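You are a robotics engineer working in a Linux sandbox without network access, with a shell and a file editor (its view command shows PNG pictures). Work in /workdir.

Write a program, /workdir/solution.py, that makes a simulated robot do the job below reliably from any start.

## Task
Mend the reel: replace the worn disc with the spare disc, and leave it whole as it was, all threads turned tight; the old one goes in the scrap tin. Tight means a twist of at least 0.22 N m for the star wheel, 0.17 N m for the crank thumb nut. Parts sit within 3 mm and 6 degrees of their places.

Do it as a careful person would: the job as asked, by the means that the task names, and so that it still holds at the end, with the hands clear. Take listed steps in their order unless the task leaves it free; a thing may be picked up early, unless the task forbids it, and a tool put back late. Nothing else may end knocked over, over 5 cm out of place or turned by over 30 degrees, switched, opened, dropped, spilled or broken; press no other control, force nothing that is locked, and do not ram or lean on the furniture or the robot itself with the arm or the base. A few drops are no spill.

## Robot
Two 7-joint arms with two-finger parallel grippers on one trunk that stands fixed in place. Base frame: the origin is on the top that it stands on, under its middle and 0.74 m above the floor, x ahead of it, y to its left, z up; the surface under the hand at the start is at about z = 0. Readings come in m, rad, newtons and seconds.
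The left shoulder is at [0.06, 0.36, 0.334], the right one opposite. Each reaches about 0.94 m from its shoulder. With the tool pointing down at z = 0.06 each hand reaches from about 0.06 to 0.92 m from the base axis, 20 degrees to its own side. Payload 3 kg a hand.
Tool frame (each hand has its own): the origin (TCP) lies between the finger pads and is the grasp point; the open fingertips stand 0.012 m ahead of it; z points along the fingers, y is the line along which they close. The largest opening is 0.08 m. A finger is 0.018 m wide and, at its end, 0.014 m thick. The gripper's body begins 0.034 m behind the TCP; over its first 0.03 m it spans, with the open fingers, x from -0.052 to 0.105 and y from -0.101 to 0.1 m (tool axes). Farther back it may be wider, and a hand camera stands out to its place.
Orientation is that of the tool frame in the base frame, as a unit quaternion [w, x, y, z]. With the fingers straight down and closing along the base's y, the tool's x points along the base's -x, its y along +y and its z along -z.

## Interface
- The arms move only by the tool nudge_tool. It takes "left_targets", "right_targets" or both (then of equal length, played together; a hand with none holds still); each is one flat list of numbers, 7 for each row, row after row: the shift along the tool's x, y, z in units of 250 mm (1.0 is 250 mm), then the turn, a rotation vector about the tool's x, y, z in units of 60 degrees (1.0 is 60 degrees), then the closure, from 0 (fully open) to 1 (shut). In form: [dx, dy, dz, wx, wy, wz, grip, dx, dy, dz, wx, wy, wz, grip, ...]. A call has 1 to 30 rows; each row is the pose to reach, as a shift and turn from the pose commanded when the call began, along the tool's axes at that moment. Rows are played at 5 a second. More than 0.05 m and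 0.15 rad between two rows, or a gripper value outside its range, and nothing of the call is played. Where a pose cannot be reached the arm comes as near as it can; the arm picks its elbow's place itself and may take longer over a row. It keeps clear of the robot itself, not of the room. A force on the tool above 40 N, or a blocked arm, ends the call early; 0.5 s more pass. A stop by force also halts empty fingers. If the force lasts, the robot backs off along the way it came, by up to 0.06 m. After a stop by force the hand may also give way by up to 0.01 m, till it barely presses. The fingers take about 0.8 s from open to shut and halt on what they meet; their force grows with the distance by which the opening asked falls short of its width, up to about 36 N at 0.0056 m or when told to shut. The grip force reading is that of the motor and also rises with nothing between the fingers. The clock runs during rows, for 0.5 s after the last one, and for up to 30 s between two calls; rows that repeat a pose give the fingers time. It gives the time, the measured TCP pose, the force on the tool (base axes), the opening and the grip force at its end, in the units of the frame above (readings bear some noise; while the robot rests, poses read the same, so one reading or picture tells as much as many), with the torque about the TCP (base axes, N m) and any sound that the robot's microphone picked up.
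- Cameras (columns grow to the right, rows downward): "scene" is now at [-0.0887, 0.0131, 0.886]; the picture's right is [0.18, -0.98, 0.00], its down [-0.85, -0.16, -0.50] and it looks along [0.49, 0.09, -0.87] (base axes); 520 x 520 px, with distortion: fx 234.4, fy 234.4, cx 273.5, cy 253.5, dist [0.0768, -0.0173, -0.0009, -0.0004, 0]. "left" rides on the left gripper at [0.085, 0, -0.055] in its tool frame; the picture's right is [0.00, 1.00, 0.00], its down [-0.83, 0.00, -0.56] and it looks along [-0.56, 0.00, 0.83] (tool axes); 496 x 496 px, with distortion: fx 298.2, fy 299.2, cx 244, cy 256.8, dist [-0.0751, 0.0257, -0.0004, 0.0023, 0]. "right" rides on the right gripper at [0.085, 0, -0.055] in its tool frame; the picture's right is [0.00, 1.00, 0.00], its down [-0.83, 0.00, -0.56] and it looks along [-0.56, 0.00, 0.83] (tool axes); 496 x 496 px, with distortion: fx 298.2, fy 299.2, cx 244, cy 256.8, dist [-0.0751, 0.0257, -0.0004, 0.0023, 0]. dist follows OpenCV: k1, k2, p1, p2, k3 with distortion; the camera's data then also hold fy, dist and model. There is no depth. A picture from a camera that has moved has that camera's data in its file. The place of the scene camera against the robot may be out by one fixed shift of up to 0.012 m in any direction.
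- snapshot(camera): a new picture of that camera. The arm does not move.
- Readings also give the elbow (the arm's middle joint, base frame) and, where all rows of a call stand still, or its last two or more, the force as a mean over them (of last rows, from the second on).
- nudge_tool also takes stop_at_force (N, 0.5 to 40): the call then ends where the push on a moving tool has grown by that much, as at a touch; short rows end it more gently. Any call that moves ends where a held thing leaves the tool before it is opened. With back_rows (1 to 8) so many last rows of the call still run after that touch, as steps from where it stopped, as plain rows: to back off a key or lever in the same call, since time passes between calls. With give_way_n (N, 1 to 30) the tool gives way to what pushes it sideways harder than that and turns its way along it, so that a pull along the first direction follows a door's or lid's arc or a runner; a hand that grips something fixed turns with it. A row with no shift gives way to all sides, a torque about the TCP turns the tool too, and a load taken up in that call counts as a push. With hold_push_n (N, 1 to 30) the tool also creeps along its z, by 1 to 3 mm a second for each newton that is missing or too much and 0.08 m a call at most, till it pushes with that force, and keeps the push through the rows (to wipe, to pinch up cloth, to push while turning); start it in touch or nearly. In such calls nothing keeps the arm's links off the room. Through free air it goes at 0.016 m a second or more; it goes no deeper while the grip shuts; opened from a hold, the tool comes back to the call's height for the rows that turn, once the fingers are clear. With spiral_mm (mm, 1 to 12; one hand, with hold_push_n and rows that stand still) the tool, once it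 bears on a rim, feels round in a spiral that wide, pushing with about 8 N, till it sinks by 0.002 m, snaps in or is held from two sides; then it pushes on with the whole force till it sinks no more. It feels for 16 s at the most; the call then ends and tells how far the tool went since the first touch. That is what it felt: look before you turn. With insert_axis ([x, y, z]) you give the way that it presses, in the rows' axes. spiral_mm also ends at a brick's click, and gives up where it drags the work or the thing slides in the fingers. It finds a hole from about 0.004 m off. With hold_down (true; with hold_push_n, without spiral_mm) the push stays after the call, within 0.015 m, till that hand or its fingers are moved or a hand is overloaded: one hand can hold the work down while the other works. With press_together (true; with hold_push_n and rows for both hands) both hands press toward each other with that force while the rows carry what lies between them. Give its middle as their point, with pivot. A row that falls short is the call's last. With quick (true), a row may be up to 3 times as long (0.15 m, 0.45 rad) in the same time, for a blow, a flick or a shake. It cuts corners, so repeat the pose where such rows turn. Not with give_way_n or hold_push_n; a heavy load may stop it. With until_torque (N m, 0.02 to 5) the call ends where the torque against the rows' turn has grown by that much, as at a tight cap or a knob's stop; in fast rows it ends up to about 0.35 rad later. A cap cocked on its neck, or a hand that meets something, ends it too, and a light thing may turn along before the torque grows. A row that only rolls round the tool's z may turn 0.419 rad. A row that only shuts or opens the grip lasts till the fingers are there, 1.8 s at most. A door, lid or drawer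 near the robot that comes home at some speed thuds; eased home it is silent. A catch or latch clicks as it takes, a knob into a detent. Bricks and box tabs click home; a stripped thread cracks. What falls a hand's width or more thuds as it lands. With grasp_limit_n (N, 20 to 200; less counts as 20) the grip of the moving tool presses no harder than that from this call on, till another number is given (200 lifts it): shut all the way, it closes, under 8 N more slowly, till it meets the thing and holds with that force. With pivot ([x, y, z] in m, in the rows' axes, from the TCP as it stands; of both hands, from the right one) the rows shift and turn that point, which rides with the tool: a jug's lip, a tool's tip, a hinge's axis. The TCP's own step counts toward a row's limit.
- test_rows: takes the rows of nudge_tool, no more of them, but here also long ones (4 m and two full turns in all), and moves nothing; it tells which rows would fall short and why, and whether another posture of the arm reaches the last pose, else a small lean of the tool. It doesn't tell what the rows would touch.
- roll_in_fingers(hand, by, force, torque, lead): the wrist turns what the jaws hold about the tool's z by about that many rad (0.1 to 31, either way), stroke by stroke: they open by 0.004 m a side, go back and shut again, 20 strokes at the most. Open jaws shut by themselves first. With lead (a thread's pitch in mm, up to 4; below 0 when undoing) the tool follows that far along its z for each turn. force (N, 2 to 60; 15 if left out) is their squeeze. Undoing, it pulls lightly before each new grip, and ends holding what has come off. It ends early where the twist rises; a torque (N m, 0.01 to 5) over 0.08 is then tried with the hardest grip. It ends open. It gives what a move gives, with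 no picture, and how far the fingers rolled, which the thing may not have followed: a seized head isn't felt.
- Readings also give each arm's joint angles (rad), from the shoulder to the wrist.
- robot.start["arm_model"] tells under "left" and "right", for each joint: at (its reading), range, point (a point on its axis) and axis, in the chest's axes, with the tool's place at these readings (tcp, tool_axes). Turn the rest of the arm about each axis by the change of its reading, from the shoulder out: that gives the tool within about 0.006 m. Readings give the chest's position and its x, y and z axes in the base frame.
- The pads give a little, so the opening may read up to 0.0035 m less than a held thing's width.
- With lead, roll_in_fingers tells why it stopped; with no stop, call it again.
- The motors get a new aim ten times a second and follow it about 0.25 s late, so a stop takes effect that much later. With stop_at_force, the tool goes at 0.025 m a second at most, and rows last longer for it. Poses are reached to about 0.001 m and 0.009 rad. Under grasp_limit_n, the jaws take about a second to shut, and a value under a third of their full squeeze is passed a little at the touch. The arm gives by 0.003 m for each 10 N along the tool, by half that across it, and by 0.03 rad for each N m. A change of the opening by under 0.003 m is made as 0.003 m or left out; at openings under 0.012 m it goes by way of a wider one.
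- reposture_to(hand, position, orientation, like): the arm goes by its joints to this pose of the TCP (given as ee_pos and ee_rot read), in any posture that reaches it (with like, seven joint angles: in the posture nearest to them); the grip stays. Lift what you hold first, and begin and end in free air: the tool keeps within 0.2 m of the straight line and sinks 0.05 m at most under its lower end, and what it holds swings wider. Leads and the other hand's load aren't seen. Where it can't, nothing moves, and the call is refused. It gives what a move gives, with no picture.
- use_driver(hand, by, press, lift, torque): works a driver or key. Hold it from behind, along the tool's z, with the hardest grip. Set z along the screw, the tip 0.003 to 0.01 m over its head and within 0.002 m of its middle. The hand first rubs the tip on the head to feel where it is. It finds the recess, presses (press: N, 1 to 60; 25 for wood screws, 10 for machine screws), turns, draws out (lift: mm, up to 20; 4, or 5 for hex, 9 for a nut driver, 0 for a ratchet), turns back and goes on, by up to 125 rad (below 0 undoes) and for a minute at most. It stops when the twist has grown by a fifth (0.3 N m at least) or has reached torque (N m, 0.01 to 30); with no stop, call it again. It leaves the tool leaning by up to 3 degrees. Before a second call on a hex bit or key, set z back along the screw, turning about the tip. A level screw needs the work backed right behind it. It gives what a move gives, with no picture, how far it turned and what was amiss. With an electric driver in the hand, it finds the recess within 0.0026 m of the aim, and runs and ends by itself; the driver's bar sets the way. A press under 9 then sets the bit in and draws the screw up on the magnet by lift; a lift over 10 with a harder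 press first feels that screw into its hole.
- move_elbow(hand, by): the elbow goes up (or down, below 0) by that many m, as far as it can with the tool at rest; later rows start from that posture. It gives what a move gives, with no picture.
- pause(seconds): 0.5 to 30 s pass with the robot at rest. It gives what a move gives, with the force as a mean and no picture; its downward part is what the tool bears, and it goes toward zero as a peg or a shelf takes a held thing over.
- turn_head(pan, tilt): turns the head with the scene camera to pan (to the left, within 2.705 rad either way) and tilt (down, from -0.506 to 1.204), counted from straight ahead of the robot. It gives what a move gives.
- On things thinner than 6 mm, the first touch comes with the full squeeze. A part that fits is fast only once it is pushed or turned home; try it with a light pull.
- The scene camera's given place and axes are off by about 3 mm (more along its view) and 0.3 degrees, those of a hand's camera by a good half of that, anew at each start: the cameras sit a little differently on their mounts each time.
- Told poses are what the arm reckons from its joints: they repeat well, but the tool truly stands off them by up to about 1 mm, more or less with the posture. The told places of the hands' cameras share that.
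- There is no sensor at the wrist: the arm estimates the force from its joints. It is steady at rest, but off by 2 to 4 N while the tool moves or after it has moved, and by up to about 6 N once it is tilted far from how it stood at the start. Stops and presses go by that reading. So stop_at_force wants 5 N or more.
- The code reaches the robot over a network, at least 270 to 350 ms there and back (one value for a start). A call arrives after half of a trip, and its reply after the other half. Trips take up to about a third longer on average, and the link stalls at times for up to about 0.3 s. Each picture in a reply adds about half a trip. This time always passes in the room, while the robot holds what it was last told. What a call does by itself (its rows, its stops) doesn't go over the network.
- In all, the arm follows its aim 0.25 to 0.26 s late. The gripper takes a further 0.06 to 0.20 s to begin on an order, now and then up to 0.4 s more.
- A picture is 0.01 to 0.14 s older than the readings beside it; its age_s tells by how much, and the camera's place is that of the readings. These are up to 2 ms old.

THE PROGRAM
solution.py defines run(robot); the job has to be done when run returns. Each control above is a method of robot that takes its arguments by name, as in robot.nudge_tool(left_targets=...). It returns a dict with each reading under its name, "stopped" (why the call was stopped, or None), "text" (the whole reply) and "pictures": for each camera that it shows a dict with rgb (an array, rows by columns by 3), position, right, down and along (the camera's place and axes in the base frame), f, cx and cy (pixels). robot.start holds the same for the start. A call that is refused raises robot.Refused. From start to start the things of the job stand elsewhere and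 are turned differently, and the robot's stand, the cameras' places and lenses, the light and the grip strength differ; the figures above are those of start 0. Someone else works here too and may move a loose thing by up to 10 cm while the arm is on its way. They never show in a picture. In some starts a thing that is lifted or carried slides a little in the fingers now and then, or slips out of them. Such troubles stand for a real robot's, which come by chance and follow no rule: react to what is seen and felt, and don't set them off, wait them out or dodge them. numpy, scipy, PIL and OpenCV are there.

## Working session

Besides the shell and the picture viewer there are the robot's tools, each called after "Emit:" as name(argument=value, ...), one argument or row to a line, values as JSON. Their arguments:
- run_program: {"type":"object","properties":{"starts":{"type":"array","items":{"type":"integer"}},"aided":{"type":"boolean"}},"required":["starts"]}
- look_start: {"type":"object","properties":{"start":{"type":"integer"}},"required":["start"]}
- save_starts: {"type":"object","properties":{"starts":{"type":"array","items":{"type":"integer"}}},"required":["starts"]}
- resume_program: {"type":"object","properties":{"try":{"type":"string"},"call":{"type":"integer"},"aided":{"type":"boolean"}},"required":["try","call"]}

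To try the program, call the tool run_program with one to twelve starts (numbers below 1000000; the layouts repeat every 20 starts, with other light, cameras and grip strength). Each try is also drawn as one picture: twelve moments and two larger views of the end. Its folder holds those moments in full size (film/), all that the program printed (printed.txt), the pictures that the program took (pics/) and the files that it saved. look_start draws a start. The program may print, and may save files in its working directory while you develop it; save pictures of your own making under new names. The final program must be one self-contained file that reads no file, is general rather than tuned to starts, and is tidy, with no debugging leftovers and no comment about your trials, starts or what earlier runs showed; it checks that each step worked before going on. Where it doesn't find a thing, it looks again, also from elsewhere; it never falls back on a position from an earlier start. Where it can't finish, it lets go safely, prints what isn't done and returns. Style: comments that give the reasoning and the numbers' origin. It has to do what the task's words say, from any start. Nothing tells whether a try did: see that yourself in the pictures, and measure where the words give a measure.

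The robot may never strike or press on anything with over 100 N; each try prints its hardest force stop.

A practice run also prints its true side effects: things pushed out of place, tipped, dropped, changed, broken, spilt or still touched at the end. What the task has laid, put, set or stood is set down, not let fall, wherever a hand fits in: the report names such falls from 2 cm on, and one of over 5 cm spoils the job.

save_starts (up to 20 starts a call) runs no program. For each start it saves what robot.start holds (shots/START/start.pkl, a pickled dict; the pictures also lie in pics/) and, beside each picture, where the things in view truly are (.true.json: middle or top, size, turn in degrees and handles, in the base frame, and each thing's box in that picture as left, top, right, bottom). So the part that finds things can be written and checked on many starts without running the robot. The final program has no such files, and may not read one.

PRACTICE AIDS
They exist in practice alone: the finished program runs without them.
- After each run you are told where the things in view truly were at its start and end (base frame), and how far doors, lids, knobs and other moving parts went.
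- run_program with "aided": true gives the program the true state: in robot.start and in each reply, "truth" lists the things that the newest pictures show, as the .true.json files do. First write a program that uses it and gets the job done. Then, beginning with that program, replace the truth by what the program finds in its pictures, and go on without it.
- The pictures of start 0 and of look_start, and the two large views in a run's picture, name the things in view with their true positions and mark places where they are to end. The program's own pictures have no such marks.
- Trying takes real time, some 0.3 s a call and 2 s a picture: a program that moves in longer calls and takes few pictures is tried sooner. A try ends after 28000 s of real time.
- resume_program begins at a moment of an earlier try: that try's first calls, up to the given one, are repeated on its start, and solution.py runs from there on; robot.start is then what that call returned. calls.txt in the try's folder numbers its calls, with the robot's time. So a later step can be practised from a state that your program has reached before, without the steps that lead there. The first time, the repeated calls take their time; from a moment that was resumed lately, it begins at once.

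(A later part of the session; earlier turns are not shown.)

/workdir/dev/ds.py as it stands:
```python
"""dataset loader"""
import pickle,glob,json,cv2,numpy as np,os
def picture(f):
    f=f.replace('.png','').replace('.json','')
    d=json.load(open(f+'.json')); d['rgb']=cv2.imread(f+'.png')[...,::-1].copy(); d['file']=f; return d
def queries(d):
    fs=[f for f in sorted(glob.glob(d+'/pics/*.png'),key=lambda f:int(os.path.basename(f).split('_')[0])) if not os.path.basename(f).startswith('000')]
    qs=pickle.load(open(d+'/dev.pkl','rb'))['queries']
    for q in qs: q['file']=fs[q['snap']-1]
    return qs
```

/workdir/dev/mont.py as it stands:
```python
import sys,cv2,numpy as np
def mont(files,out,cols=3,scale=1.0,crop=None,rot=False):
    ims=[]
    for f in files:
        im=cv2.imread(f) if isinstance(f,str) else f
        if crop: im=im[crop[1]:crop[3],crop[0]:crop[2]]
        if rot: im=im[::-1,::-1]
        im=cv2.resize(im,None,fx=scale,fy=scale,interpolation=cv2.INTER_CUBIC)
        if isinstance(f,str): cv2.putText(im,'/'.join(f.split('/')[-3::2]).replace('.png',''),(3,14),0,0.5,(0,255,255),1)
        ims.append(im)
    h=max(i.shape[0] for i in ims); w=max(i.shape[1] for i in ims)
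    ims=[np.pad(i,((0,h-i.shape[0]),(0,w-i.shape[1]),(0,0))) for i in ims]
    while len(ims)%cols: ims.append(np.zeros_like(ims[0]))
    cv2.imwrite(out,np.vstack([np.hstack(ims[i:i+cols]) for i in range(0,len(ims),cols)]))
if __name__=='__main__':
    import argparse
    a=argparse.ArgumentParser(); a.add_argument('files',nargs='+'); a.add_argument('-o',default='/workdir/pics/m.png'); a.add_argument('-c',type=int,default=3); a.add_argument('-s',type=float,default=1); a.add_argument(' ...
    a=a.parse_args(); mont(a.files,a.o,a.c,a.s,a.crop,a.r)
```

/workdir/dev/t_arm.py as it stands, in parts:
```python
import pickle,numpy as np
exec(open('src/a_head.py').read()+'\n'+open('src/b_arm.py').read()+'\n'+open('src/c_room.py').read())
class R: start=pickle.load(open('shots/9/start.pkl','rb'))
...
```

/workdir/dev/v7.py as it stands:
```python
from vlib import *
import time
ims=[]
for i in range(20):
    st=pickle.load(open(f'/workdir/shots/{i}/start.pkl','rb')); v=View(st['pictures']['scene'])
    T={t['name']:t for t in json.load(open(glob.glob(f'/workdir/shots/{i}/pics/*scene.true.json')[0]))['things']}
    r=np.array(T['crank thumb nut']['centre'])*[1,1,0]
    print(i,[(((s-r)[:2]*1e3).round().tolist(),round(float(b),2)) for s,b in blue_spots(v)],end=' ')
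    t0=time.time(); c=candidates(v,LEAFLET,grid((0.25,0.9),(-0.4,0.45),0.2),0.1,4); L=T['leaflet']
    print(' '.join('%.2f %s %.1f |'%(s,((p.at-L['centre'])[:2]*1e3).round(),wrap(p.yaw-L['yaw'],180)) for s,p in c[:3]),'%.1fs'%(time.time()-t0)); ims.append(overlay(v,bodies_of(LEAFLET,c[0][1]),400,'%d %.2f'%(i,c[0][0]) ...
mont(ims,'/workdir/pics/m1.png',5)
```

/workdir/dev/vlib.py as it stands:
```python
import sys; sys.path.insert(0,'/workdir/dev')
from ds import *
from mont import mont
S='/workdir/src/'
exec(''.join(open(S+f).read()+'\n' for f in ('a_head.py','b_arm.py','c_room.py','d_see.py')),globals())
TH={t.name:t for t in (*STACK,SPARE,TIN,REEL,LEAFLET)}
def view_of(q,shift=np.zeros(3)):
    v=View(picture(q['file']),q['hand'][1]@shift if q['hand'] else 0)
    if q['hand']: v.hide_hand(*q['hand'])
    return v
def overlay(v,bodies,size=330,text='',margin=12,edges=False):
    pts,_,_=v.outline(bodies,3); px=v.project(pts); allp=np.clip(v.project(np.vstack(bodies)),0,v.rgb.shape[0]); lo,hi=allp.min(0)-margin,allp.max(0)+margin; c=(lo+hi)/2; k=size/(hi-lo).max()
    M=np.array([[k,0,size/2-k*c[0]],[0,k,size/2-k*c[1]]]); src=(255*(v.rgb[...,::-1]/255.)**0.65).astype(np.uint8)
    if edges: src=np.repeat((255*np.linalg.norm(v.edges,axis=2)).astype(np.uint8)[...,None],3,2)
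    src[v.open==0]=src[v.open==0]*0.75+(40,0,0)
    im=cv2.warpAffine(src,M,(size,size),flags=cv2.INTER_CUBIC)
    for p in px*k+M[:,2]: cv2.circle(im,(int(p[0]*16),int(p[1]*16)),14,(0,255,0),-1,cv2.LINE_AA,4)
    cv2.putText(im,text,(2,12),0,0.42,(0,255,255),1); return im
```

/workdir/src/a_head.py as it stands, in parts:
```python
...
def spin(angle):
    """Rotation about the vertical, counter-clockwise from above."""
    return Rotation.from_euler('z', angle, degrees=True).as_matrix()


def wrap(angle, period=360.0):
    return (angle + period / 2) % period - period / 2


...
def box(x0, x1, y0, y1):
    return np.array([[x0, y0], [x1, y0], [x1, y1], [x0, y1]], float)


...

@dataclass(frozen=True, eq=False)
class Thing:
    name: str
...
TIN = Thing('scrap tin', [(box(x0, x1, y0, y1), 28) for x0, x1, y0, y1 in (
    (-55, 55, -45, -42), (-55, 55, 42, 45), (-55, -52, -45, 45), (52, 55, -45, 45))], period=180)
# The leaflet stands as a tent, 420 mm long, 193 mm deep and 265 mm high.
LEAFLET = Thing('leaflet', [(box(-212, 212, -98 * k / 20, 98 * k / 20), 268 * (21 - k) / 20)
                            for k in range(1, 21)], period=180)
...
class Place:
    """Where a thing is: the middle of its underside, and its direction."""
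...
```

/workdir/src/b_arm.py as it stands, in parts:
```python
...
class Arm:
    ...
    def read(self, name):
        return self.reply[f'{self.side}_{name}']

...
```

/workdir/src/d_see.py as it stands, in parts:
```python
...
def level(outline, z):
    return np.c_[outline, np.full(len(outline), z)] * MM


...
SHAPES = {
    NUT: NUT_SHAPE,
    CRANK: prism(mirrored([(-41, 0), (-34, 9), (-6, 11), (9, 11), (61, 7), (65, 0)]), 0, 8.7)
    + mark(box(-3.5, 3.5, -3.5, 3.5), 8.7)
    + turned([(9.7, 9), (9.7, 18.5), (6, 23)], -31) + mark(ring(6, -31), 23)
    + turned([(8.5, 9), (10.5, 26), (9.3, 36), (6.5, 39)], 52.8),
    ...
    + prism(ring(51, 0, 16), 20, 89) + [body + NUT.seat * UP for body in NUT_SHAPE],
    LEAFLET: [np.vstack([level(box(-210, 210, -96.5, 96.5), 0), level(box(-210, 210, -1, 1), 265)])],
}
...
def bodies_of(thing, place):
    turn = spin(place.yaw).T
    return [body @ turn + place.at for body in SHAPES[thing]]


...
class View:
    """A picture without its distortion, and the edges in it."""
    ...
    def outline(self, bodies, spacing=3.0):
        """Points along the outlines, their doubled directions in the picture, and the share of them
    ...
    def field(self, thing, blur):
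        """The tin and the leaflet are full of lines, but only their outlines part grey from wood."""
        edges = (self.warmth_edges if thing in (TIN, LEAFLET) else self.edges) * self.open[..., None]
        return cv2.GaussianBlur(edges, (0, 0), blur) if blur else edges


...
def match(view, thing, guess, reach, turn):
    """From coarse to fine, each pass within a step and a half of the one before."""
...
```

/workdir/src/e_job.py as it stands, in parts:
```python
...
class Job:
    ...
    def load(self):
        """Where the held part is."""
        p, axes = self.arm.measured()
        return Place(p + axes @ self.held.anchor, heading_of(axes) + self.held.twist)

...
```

View /workdir/pics/m1.png

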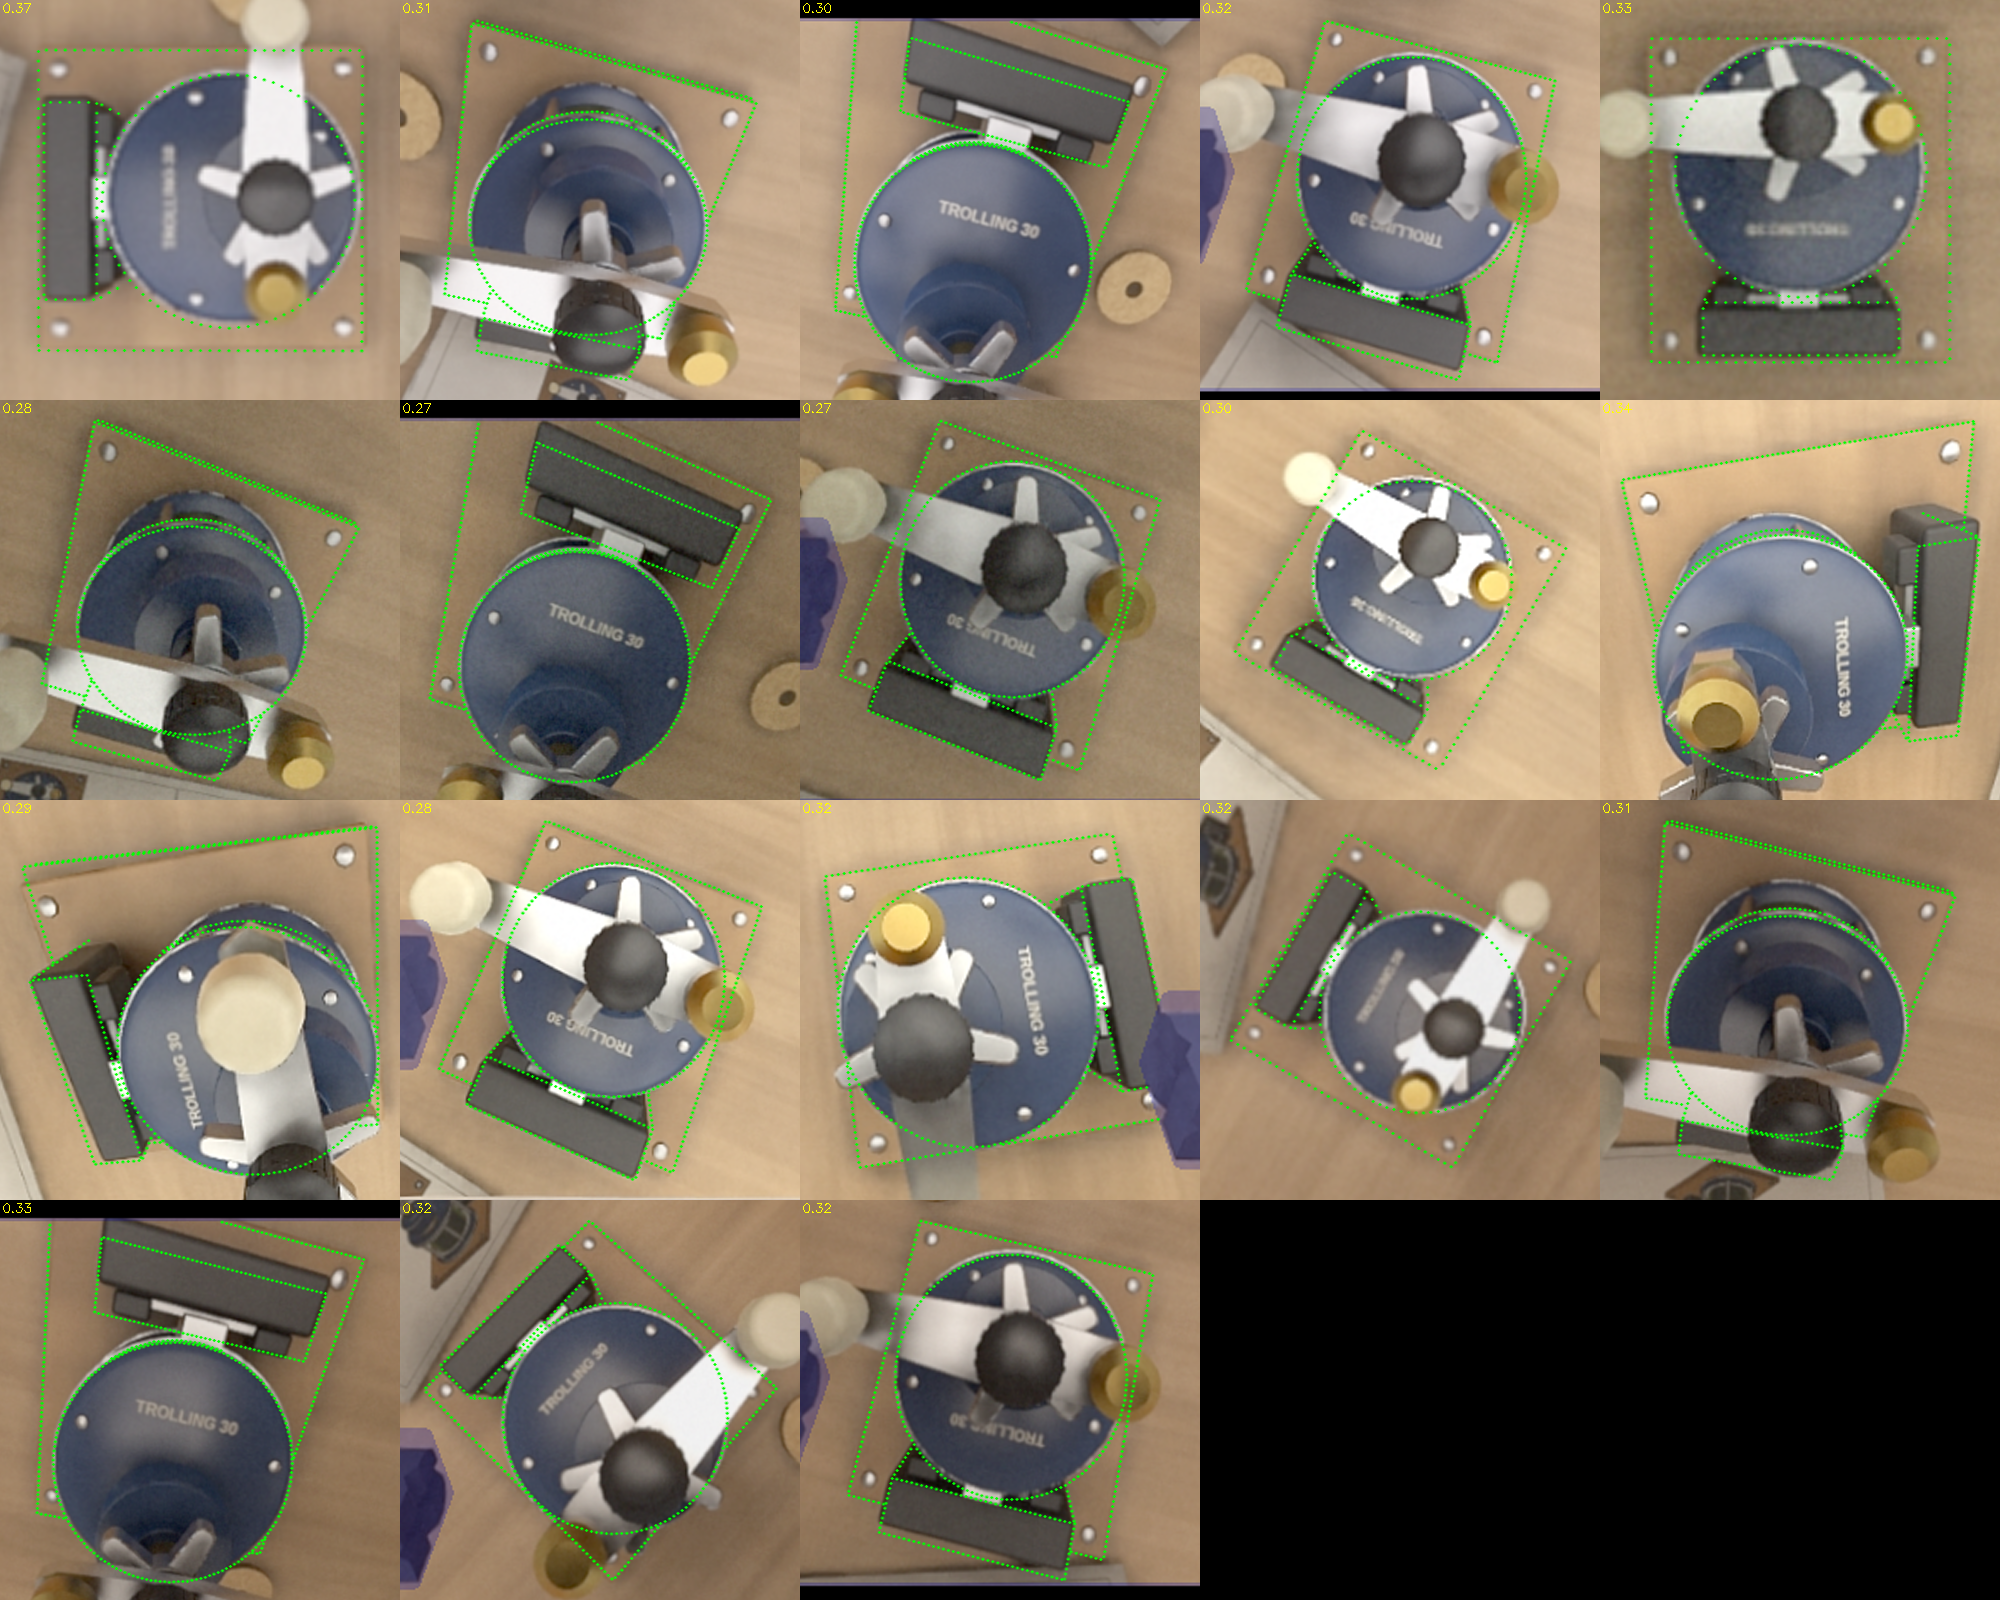

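```bash
cd /workdir && python3 - <<'EOF'
s=open('src/d_see.py').read()
s=s.replace("""        edges = (self.warmth_edges if thing in (TIN, LEAFLET) else self.edges) * self.open[..., None]
""","""        share = {TIN: 1.0, LEAFLET: 0.5}.get(thing, 0.0)
        edges = (share * self.warmth_edges + (1 - share) * self.edges) * self.open[..., None]
""")
open('src/d_see.py','w').write(s)
s=open('dev/v7.py').read()
s=s.replace("""for t in json.load(open(glob.glob(f'/workdir/shots/{i}/pics/*scene.true.json')[0]))['things']}""","""for f in glob.glob(f'/workdir/shots/{i}/pics/*.true.json') for t in json.load(open(f))['things']}""").replace("L=T['leaflet']","L=T.get('leaflet',dict(centre=[0,0,0],yaw=0))")
open('dev/v7.py','w').write(s)
EOF
python3 dev/v7.py
```

```text
0 [([8.0, -10.0], 0.51), ([-212.0, -550.0], 0.34), ([33.0, -260.0], 0.33)] 0.35 [ 9. -1.] -0.0 | 0.25 [ -39. -420.] 2.0 | 0.24 [ 301. -665.] -24.9 | 3.0s
1 [([-10.0, 38.0], 0.72), ([-410.0, 453.0], 0.33), ([-410.0, -452.0], 0.33)] 0.35 [-7.  7.] 0.6 | 0.34 [-6.  7.] 0.6 | 0.34 [-6.  8.] 1.1 | 3.7s
2 [([-5.0, 28.0], 0.7), ([385.0, -367.0], 0.36), ([385.0, -207.0], 0.35)] 0.38 [-2. -4.] -0.1 | 0.38 [-2. -4.] 0.0 | 0.27 [ 359. -198.] 87.0 | 3.3s
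3 [([8.0, -5.0], 0.54), ([-212.0, -550.0], 0.35), ([28.0, -210.0], 0.34)] 0.40 [8. 3.] 0.2 | 0.24 [-267.   80.] 0.2 | 0.24 [-267.   79.] 0.4 | 3.3s
4 [([5.0, 53.0], 0.66), ([-410.0, 438.0], 0.34), ([-410.0, -382.0], 0.33)] 0.35 [ 6. 19.] 0.8 | 0.35 [ 6. 19.] 0.6 | 0.27 [ 186. -300.] 88.0 | 2.2s
5 [([13.0, 0.0], 0.46), ([-212.0, -550.0], 0.33), ([48.0, -120.0], 0.32)] 0.44 [18.  5.] 0.0 | 0.29 [ 235. -533.] -25.4 | 0.19 [ 92. 465.] 9.3 | 2.1s
6 [([5.0, 33.0], 0.7), ([-410.0, 453.0], 0.32), ([385.0, -452.0], 0.32)] 0.37 [ 8. -2.] 0.5 | 0.37 [ 8. -1.] 0.8 | 0.37 [ 8. -2.] 0.7 | 3.6s
7 [([13.0, -15.0], 0.55), ([-212.0, -550.0], 0.37), ([-112.0, -255.0], 0.35)] 0.39 [63. 10.] 0.6 | 0.18 [-450.  445.] -24.9 | 0.18 [331. 409.] 89.7 | 4.9s
8 [([-2.0, 5.0], 0.51), ([633.0, -140.0], 0.36), ([633.0, -300.0], 0.33)] 0.38 [5. 6.] -0.9 | 0.38 [6. 5.] -0.9 | 0.29 [ 104. -441.] -11.6 | 1.7s
9 [([-2.0, -10.0], 0.49), ([-162.0, -600.0], 0.32), ([43.0, -265.0], 0.3)] 0.38 [ 3. -3.] 0.5 | 0.37 [ 3. -4.] -0.2 | 0.27 [ 298. -661.] -30.2 | 2.0s
10 [([-7.0, -15.0], 0.48), ([-7.0, -160.0], 0.31), ([-212.0, 320.0], 0.3)] 0.37 [ -5. -10.] -1.2 | 0.25 [ -99. -427.] 4.0 | 0.25 [  97. -133.] 88.6 | 2.1s
11 [([13.0, -5.0], 0.51), ([-212.0, -550.0], 0.35), ([-7.0, -215.0], 0.33)] 0.39 [654. 101.] -83.4 | 0.39 [654. 101.] -83.4 | 0.22 [733. 265.] 18.2 | 3.2s
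12 [([8.0, -10.0], 0.52), ([-117.0, -330.0], 0.33), ([388.0, -5.0], 0.32)] 0.31 [12. -0.] 0.1 | 0.27 [ 184. -678.] -7.5 | 0.21 [ 206. -591.] -7.5 | 4.3s
13 [([3.0, 5.0], 0.53), ([-212.0, -530.0], 0.35), ([58.0, -145.0], 0.3)] 0.41 [6. 9.] -0.4 | 0.24 [ 117. -121.] 84.9 | 0.21 [ 241. -437.] -1.0 | 1.8s
14 [([-5.0, 23.0], 0.63), ([-410.0, 443.0], 0.32), ([-410.0, -452.0], 0.31)] 0.34 [-0. -8.] 0.3 | 0.34 [-0. -8.] 0.1 | 0.30 [ 7. 50.] 0.7 | 1.8s
15 [([-15.0, 23.0], 0.7), ([-410.0, 453.0], 0.33), ([-410.0, -452.0], 0.31)] 0.34 [-7.  8.] 0.6 | 0.34 [-7.  7.] 0.7 | 0.25 [45. 51.] 0.7 | 3.2s
16 [([3.0, -10.0], 0.51), ([78.0, -265.0], 0.36), ([-162.0, -600.0], 0.34)] 0.31 [ 9. -3.] 0.4 | 0.31 [62.  1.] 0.3 | 0.26 [ -24. -431.] -2.6 | 4.7s
17 [([-10.0, 13.0], 0.72), ([385.0, -362.0], 0.39), ([-410.0, 448.0], 0.33)] 0.42 [ 1. -2.] -0.3 | 0.42 [ 1. -3.] -0.4 | 0.27 [43. 57.] -0.7 | 4.9s
18 [([-2.0, -10.0], 0.52), ([-162.0, -50.0], 0.33), ([-162.0, 390.0], 0.32)] 0.29 [ 228. -590.] -4.0 | 0.27 [ 1. -1.] -6.6 | 0.27 [ 1. -3.] -5.8 | 1.8s
19 [([3.0, -10.0], 0.53), ([-212.0, -550.0], 0.35), ([-57.0, -220.0], 0.34)] 0.35 [ 7. -3.] -0.1 | 0.35 [ 8. -3.] -0.4 | 0.31 [ 285. -447.] -12.5 | 4.3s
```

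View /workdir/pics/m1.png

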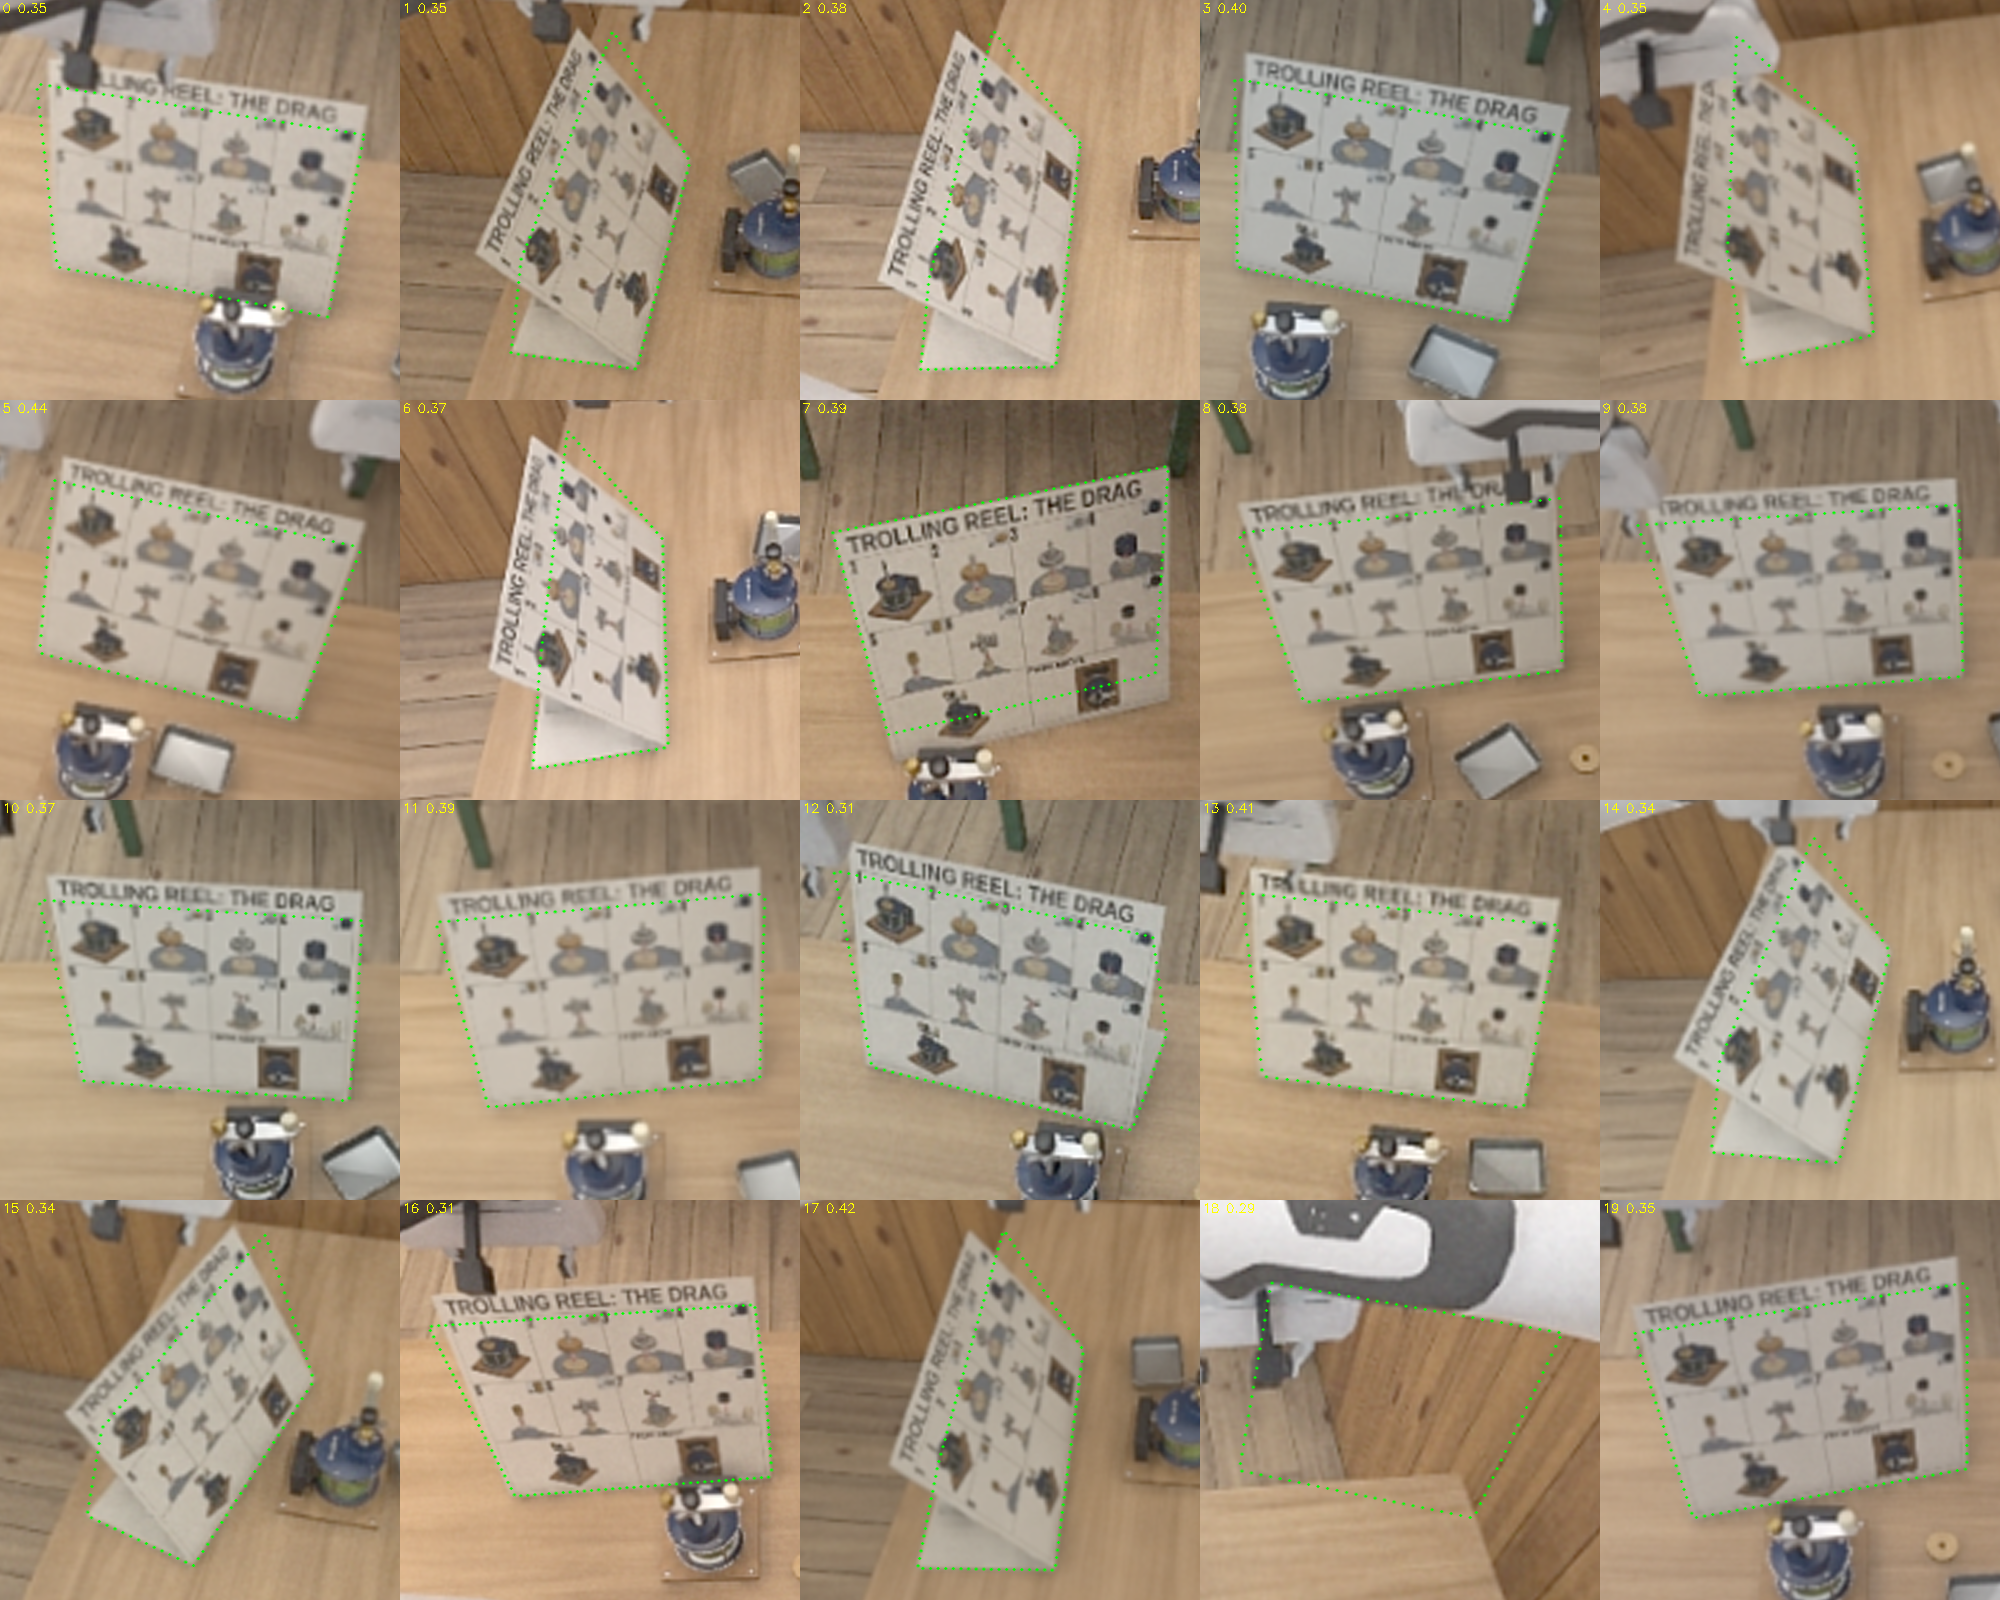

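```bash
cd /workdir && python3 - <<'EOF'
s=open('src/d_see.py').read()
s=s.replace("level(box(-210, 210, -1, 1), 265)","level(box(-210, 210, 37, 39), 265)")
open('src/d_see.py','w').write(s)
s=open('src/a_head.py').read()
a=s.index("# The leaflet stands"); b=s.index("@dataclass\nclass Place")
s=s[:a]+'''# The leaflet is an A3 sheet that leans back on a prop: 193 mm deep, its top edge 265 mm high.
LEAFLET = Thing('leaflet', [(box(-212, 212, y, 98), min(268, 2 * (y + 108))) for y in range(-98, 36, 7)],
                period=360)


'''+s[b:]
open('src/a_head.py','w').write(s)
EOF
python3 dev/v7.py | cut -d']' -f5-
```

```text
 0.42 [19.  1.] 2.0 | 0.42 [7. 0.] -0.3 | 0.31 [  -1. -421.] 2.0 | 6.2s
 0.37 [-4. 25.] 0.2 | 0.37 [-6.  9.] 1.0 | 0.37 [-6.  9.] 1.0 | 8.3s
 0.37 [-3. -5.] 0.3 | 0.37 [-4. -4.] 0.3 | 0.27 [94. 98.] -0.3 | 7.0s
 0.48 [23.  1.] 0.6 | 0.25 [-249.  -64.] 1.0 | 0.24 [  95. -150.] 84.0 | 6.8s
 0.34 [ 6. 16.] 0.5 | 0.28 [ 224. -294.] 87.8 | 0.27 [ 146. -399.] 88.0 | 4.4s
 0.48 [17.  5.] 0.0 | 0.41 [111. -12.] 0.1 | 0.27 [ 203. -514.] -25.2 | 4.7s
 0.36 [ 9. -2.] 1.4 | 0.36 [ 9. -1.] 1.1 | 0.36 [ 9. -2.] 1.1 | 8.2s
 0.50 [26. -2.] 0.6 | 0.32 [-470.  502.] -24.6 | 0.23 [ 194. -351.] 70.7 | 10.9s
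 0.42 [4. 7.] -0.9 | 0.42 [5. 6.] -0.9 | 0.29 [ 142. -444.] -11.9 | 3.7s
 0.50 [ 2. -3.] -0.1 | 0.48 [ 3. -4.] 0.3 | 0.28 [ -40. -427.] -5.0 | 4.3s
 0.47 [ 9. -9.] -0.1 | 0.28 [ -60. -428.] 3.4 | 0.28 [ -60. -427.] 3.5 | 4.6s
 0.44 [670. 101.] -83.7 | 0.44 [670. 101.] -83.8 | 0.37 [748. 101.] -83.2 | 7.3s
 0.36 [12.  3.] -0.3 | 0.28 [ 222. -685.] -7.4 | 0.26 [ 284. -519.] 6.2 | 10.0s
 0.46 [6. 8.] 0.0 | 0.36 [99.  5.] 0.5 | 0.26 [ 241. -435.] -1.7 | 3.7s
 0.37 [-0. -6.] 0.3 | 0.36 [2. 9.] -0.8 | 0.29 [238. 230.] -50.6 | 4.0s
 0.41 [-6.  9.] 1.3 | 0.28 [ 183. -348.] -74.0 | 0.28 [17. 99.] 0.7 | 7.3s
 0.38 [24. -1.] 0.1 | 0.37 [24. -1.] 0.1 | 0.27 [ -61. -431.] -2.9 | 11.1s
 0.40 [ 1. -1.] 0.4 | 0.40 [ 1. -1.] 0.4 | 0.39 [ 1. -2.] 0.2 | 11.3s
 0.45 [15.  1.] -0.0 | 0.45 [14. -1.] 0.6 | 0.28 [ 192. -575.] -4.0 | 4.2s
 0.47 [21.  0.] -0.1 | 0.47 [22.  0.] -0.1 | 0.24 [ 342. -333.] 77.5 | 11.2s
```

View /workdir/pics/m1.png

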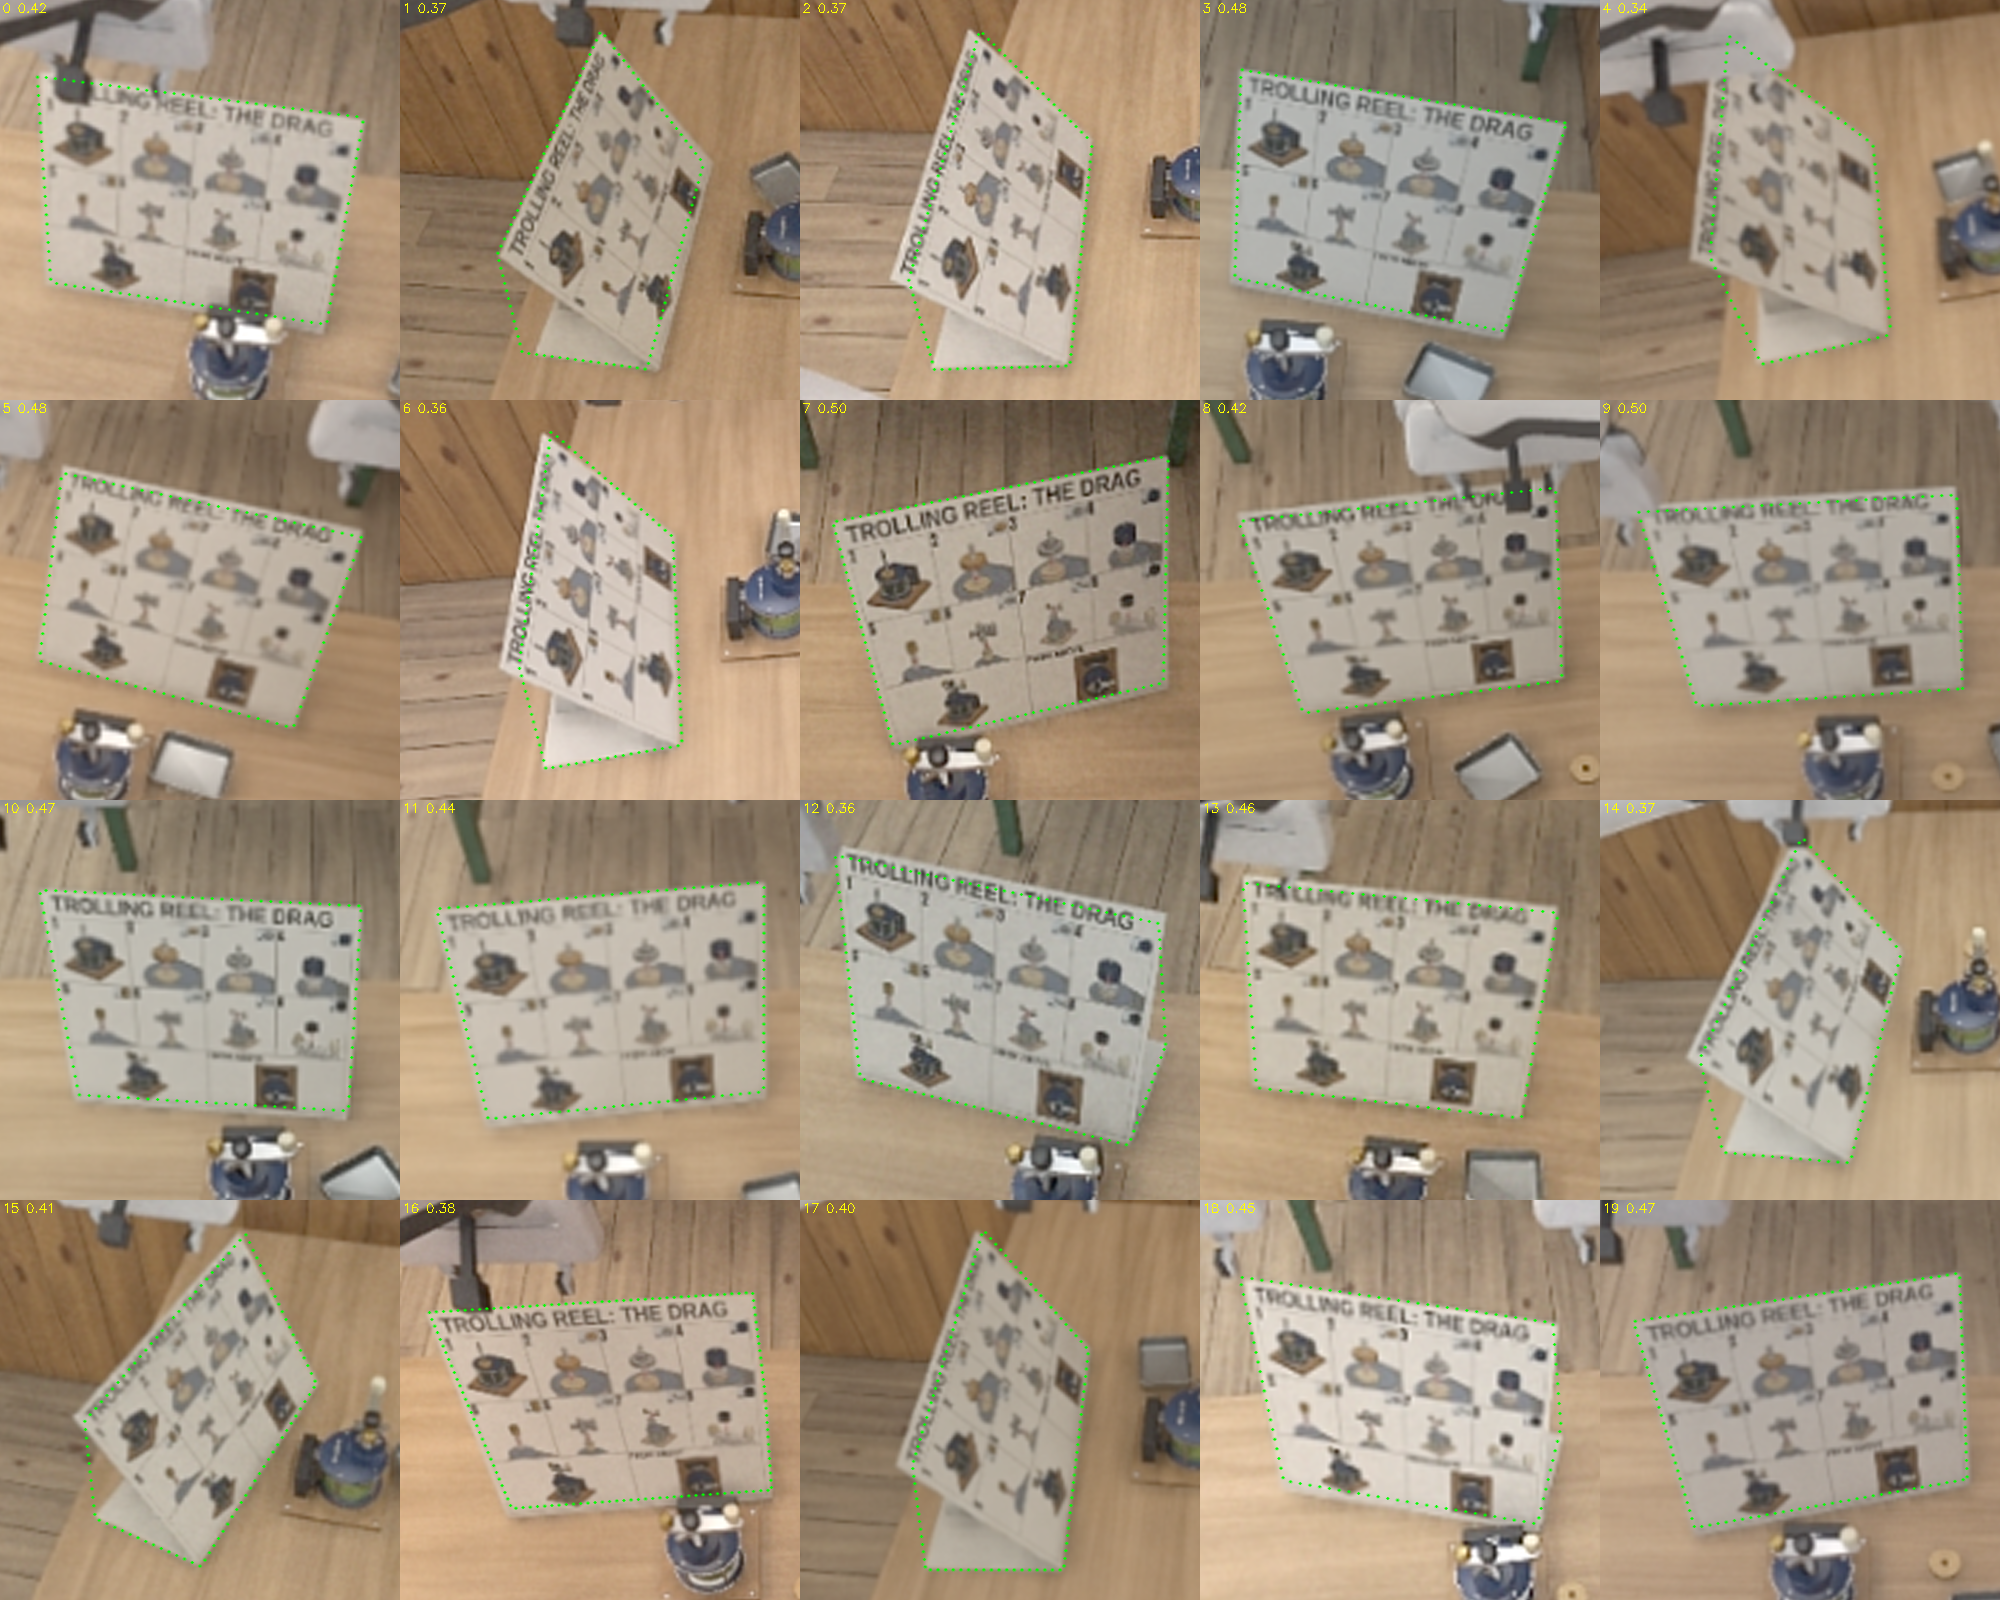

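```bash
cd /workdir && sed -i 's/level(box(-210, 210, 37, 39), 265)/level(box(-210, 210, 52, 54), 265)/' src/d_see.py && cat > dev/v8.py <<'EOF'
from vlib import *
import time
sh=pickle.load(open('/workdir/dev/shifts.pkl','rb'))
for top in (48,53,58):
  SHAPES[LEAFLET]=[np.vstack([level(box(-210, 210, -96.5, 96.5), 0), level(box(-210, 210, top-1, top+1), 265)])]; R=[]
  for i in range(20):
    st=pickle.load(open(f'/workdir/shots/{i}/start.pkl','rb')); v=View(st['pictures']['scene'])
    T={t['name']:t for f in glob.glob(f'/workdir/shots/{i}/pics/*.true.json') for t in json.load(open(f))['things']}
    if 'leaflet' not in T: continue
    L=T['leaflet']; t=Place(np.array(L['centre'])*[1,1,0],L['yaw']); s,p=match(v,LEAFLET,t,0.06,8); R.append([s,*((p.at-t.at)@spin(t.yaw))[:2]*1e3,wrap(p.yaw-t.yaw)])
  R=np.array(R); print(top,R.mean(0).round(2),R.std(0).round(2),R.min(0).round(2),R.max(0).round(2))
SHAPES[LEAFLET]=[np.vstack([level(box(-210, 210, -96.5, 96.5), 0), level(box(-210, 210, 52,54), 265)])]; ims=[]
for d in sh:
    qs=queries(d); t=[Place(*q['true']) for q in qs if q['thing']=='leaflet' and q['true']] or [Place(*qs[5]['places']['leaflet'])]; t=t[0]
    for q in qs[1:5:2]:
        v=view_of(q,sh[d]); s,p=match(v,LEAFLET,t,0.03,5); print('%.2f'%s,((p.at-t.at)@spin(t.yaw)*1e3).round(1),round(wrap(p.yaw-t.yaw),1),'%.2f'%v.outline(bodies_of(LEAFLET,p))[2]); ims.append(overlay(v,bodies_of(LEAFLET,p),500,'%.2f'%s))
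mont(ims,'/workdir/pics/m1.png',4)
EOF
python3 dev/v8.py
```

```text
48 [ 0.51 -0.35  8.06  0.21] [0.07 6.13 6.47 0.59] [ 0.35 -9.86 -3.84 -0.97] [ 0.61  8.97 22.32  1.41]
53 [ 0.57 -0.61  5.74 -0.02] [0.06 6.53 6.89 0.52] [  0.4  -10.43  -5.77  -1.12] [ 0.68 10.03 19.7   0.59]
58 [ 0.59 -0.72  2.49  0.04] [0.05 6.3  7.32 0.35] [  0.47 -11.49  -9.93  -0.55] [ 0.68  9.07 18.01  0.56]
-1.00 [0. 0. 0.] 0.0 0.25
-1.00 [0. 0. 0.] 0.0 0.21
-1.00 [0. 0. 0.] 0.0 0.21
-1.00 [0. 0. 0.] 0.0 0.25
-1.00 [0. 0. 0.] 0.0 0.28
-1.00 [0. 0. 0.] 0.0 0.24
-1.00 [0. 0. 0.] 0.0 0.26
-1.00 [0. 0. 0.] 0.0 0.26
```

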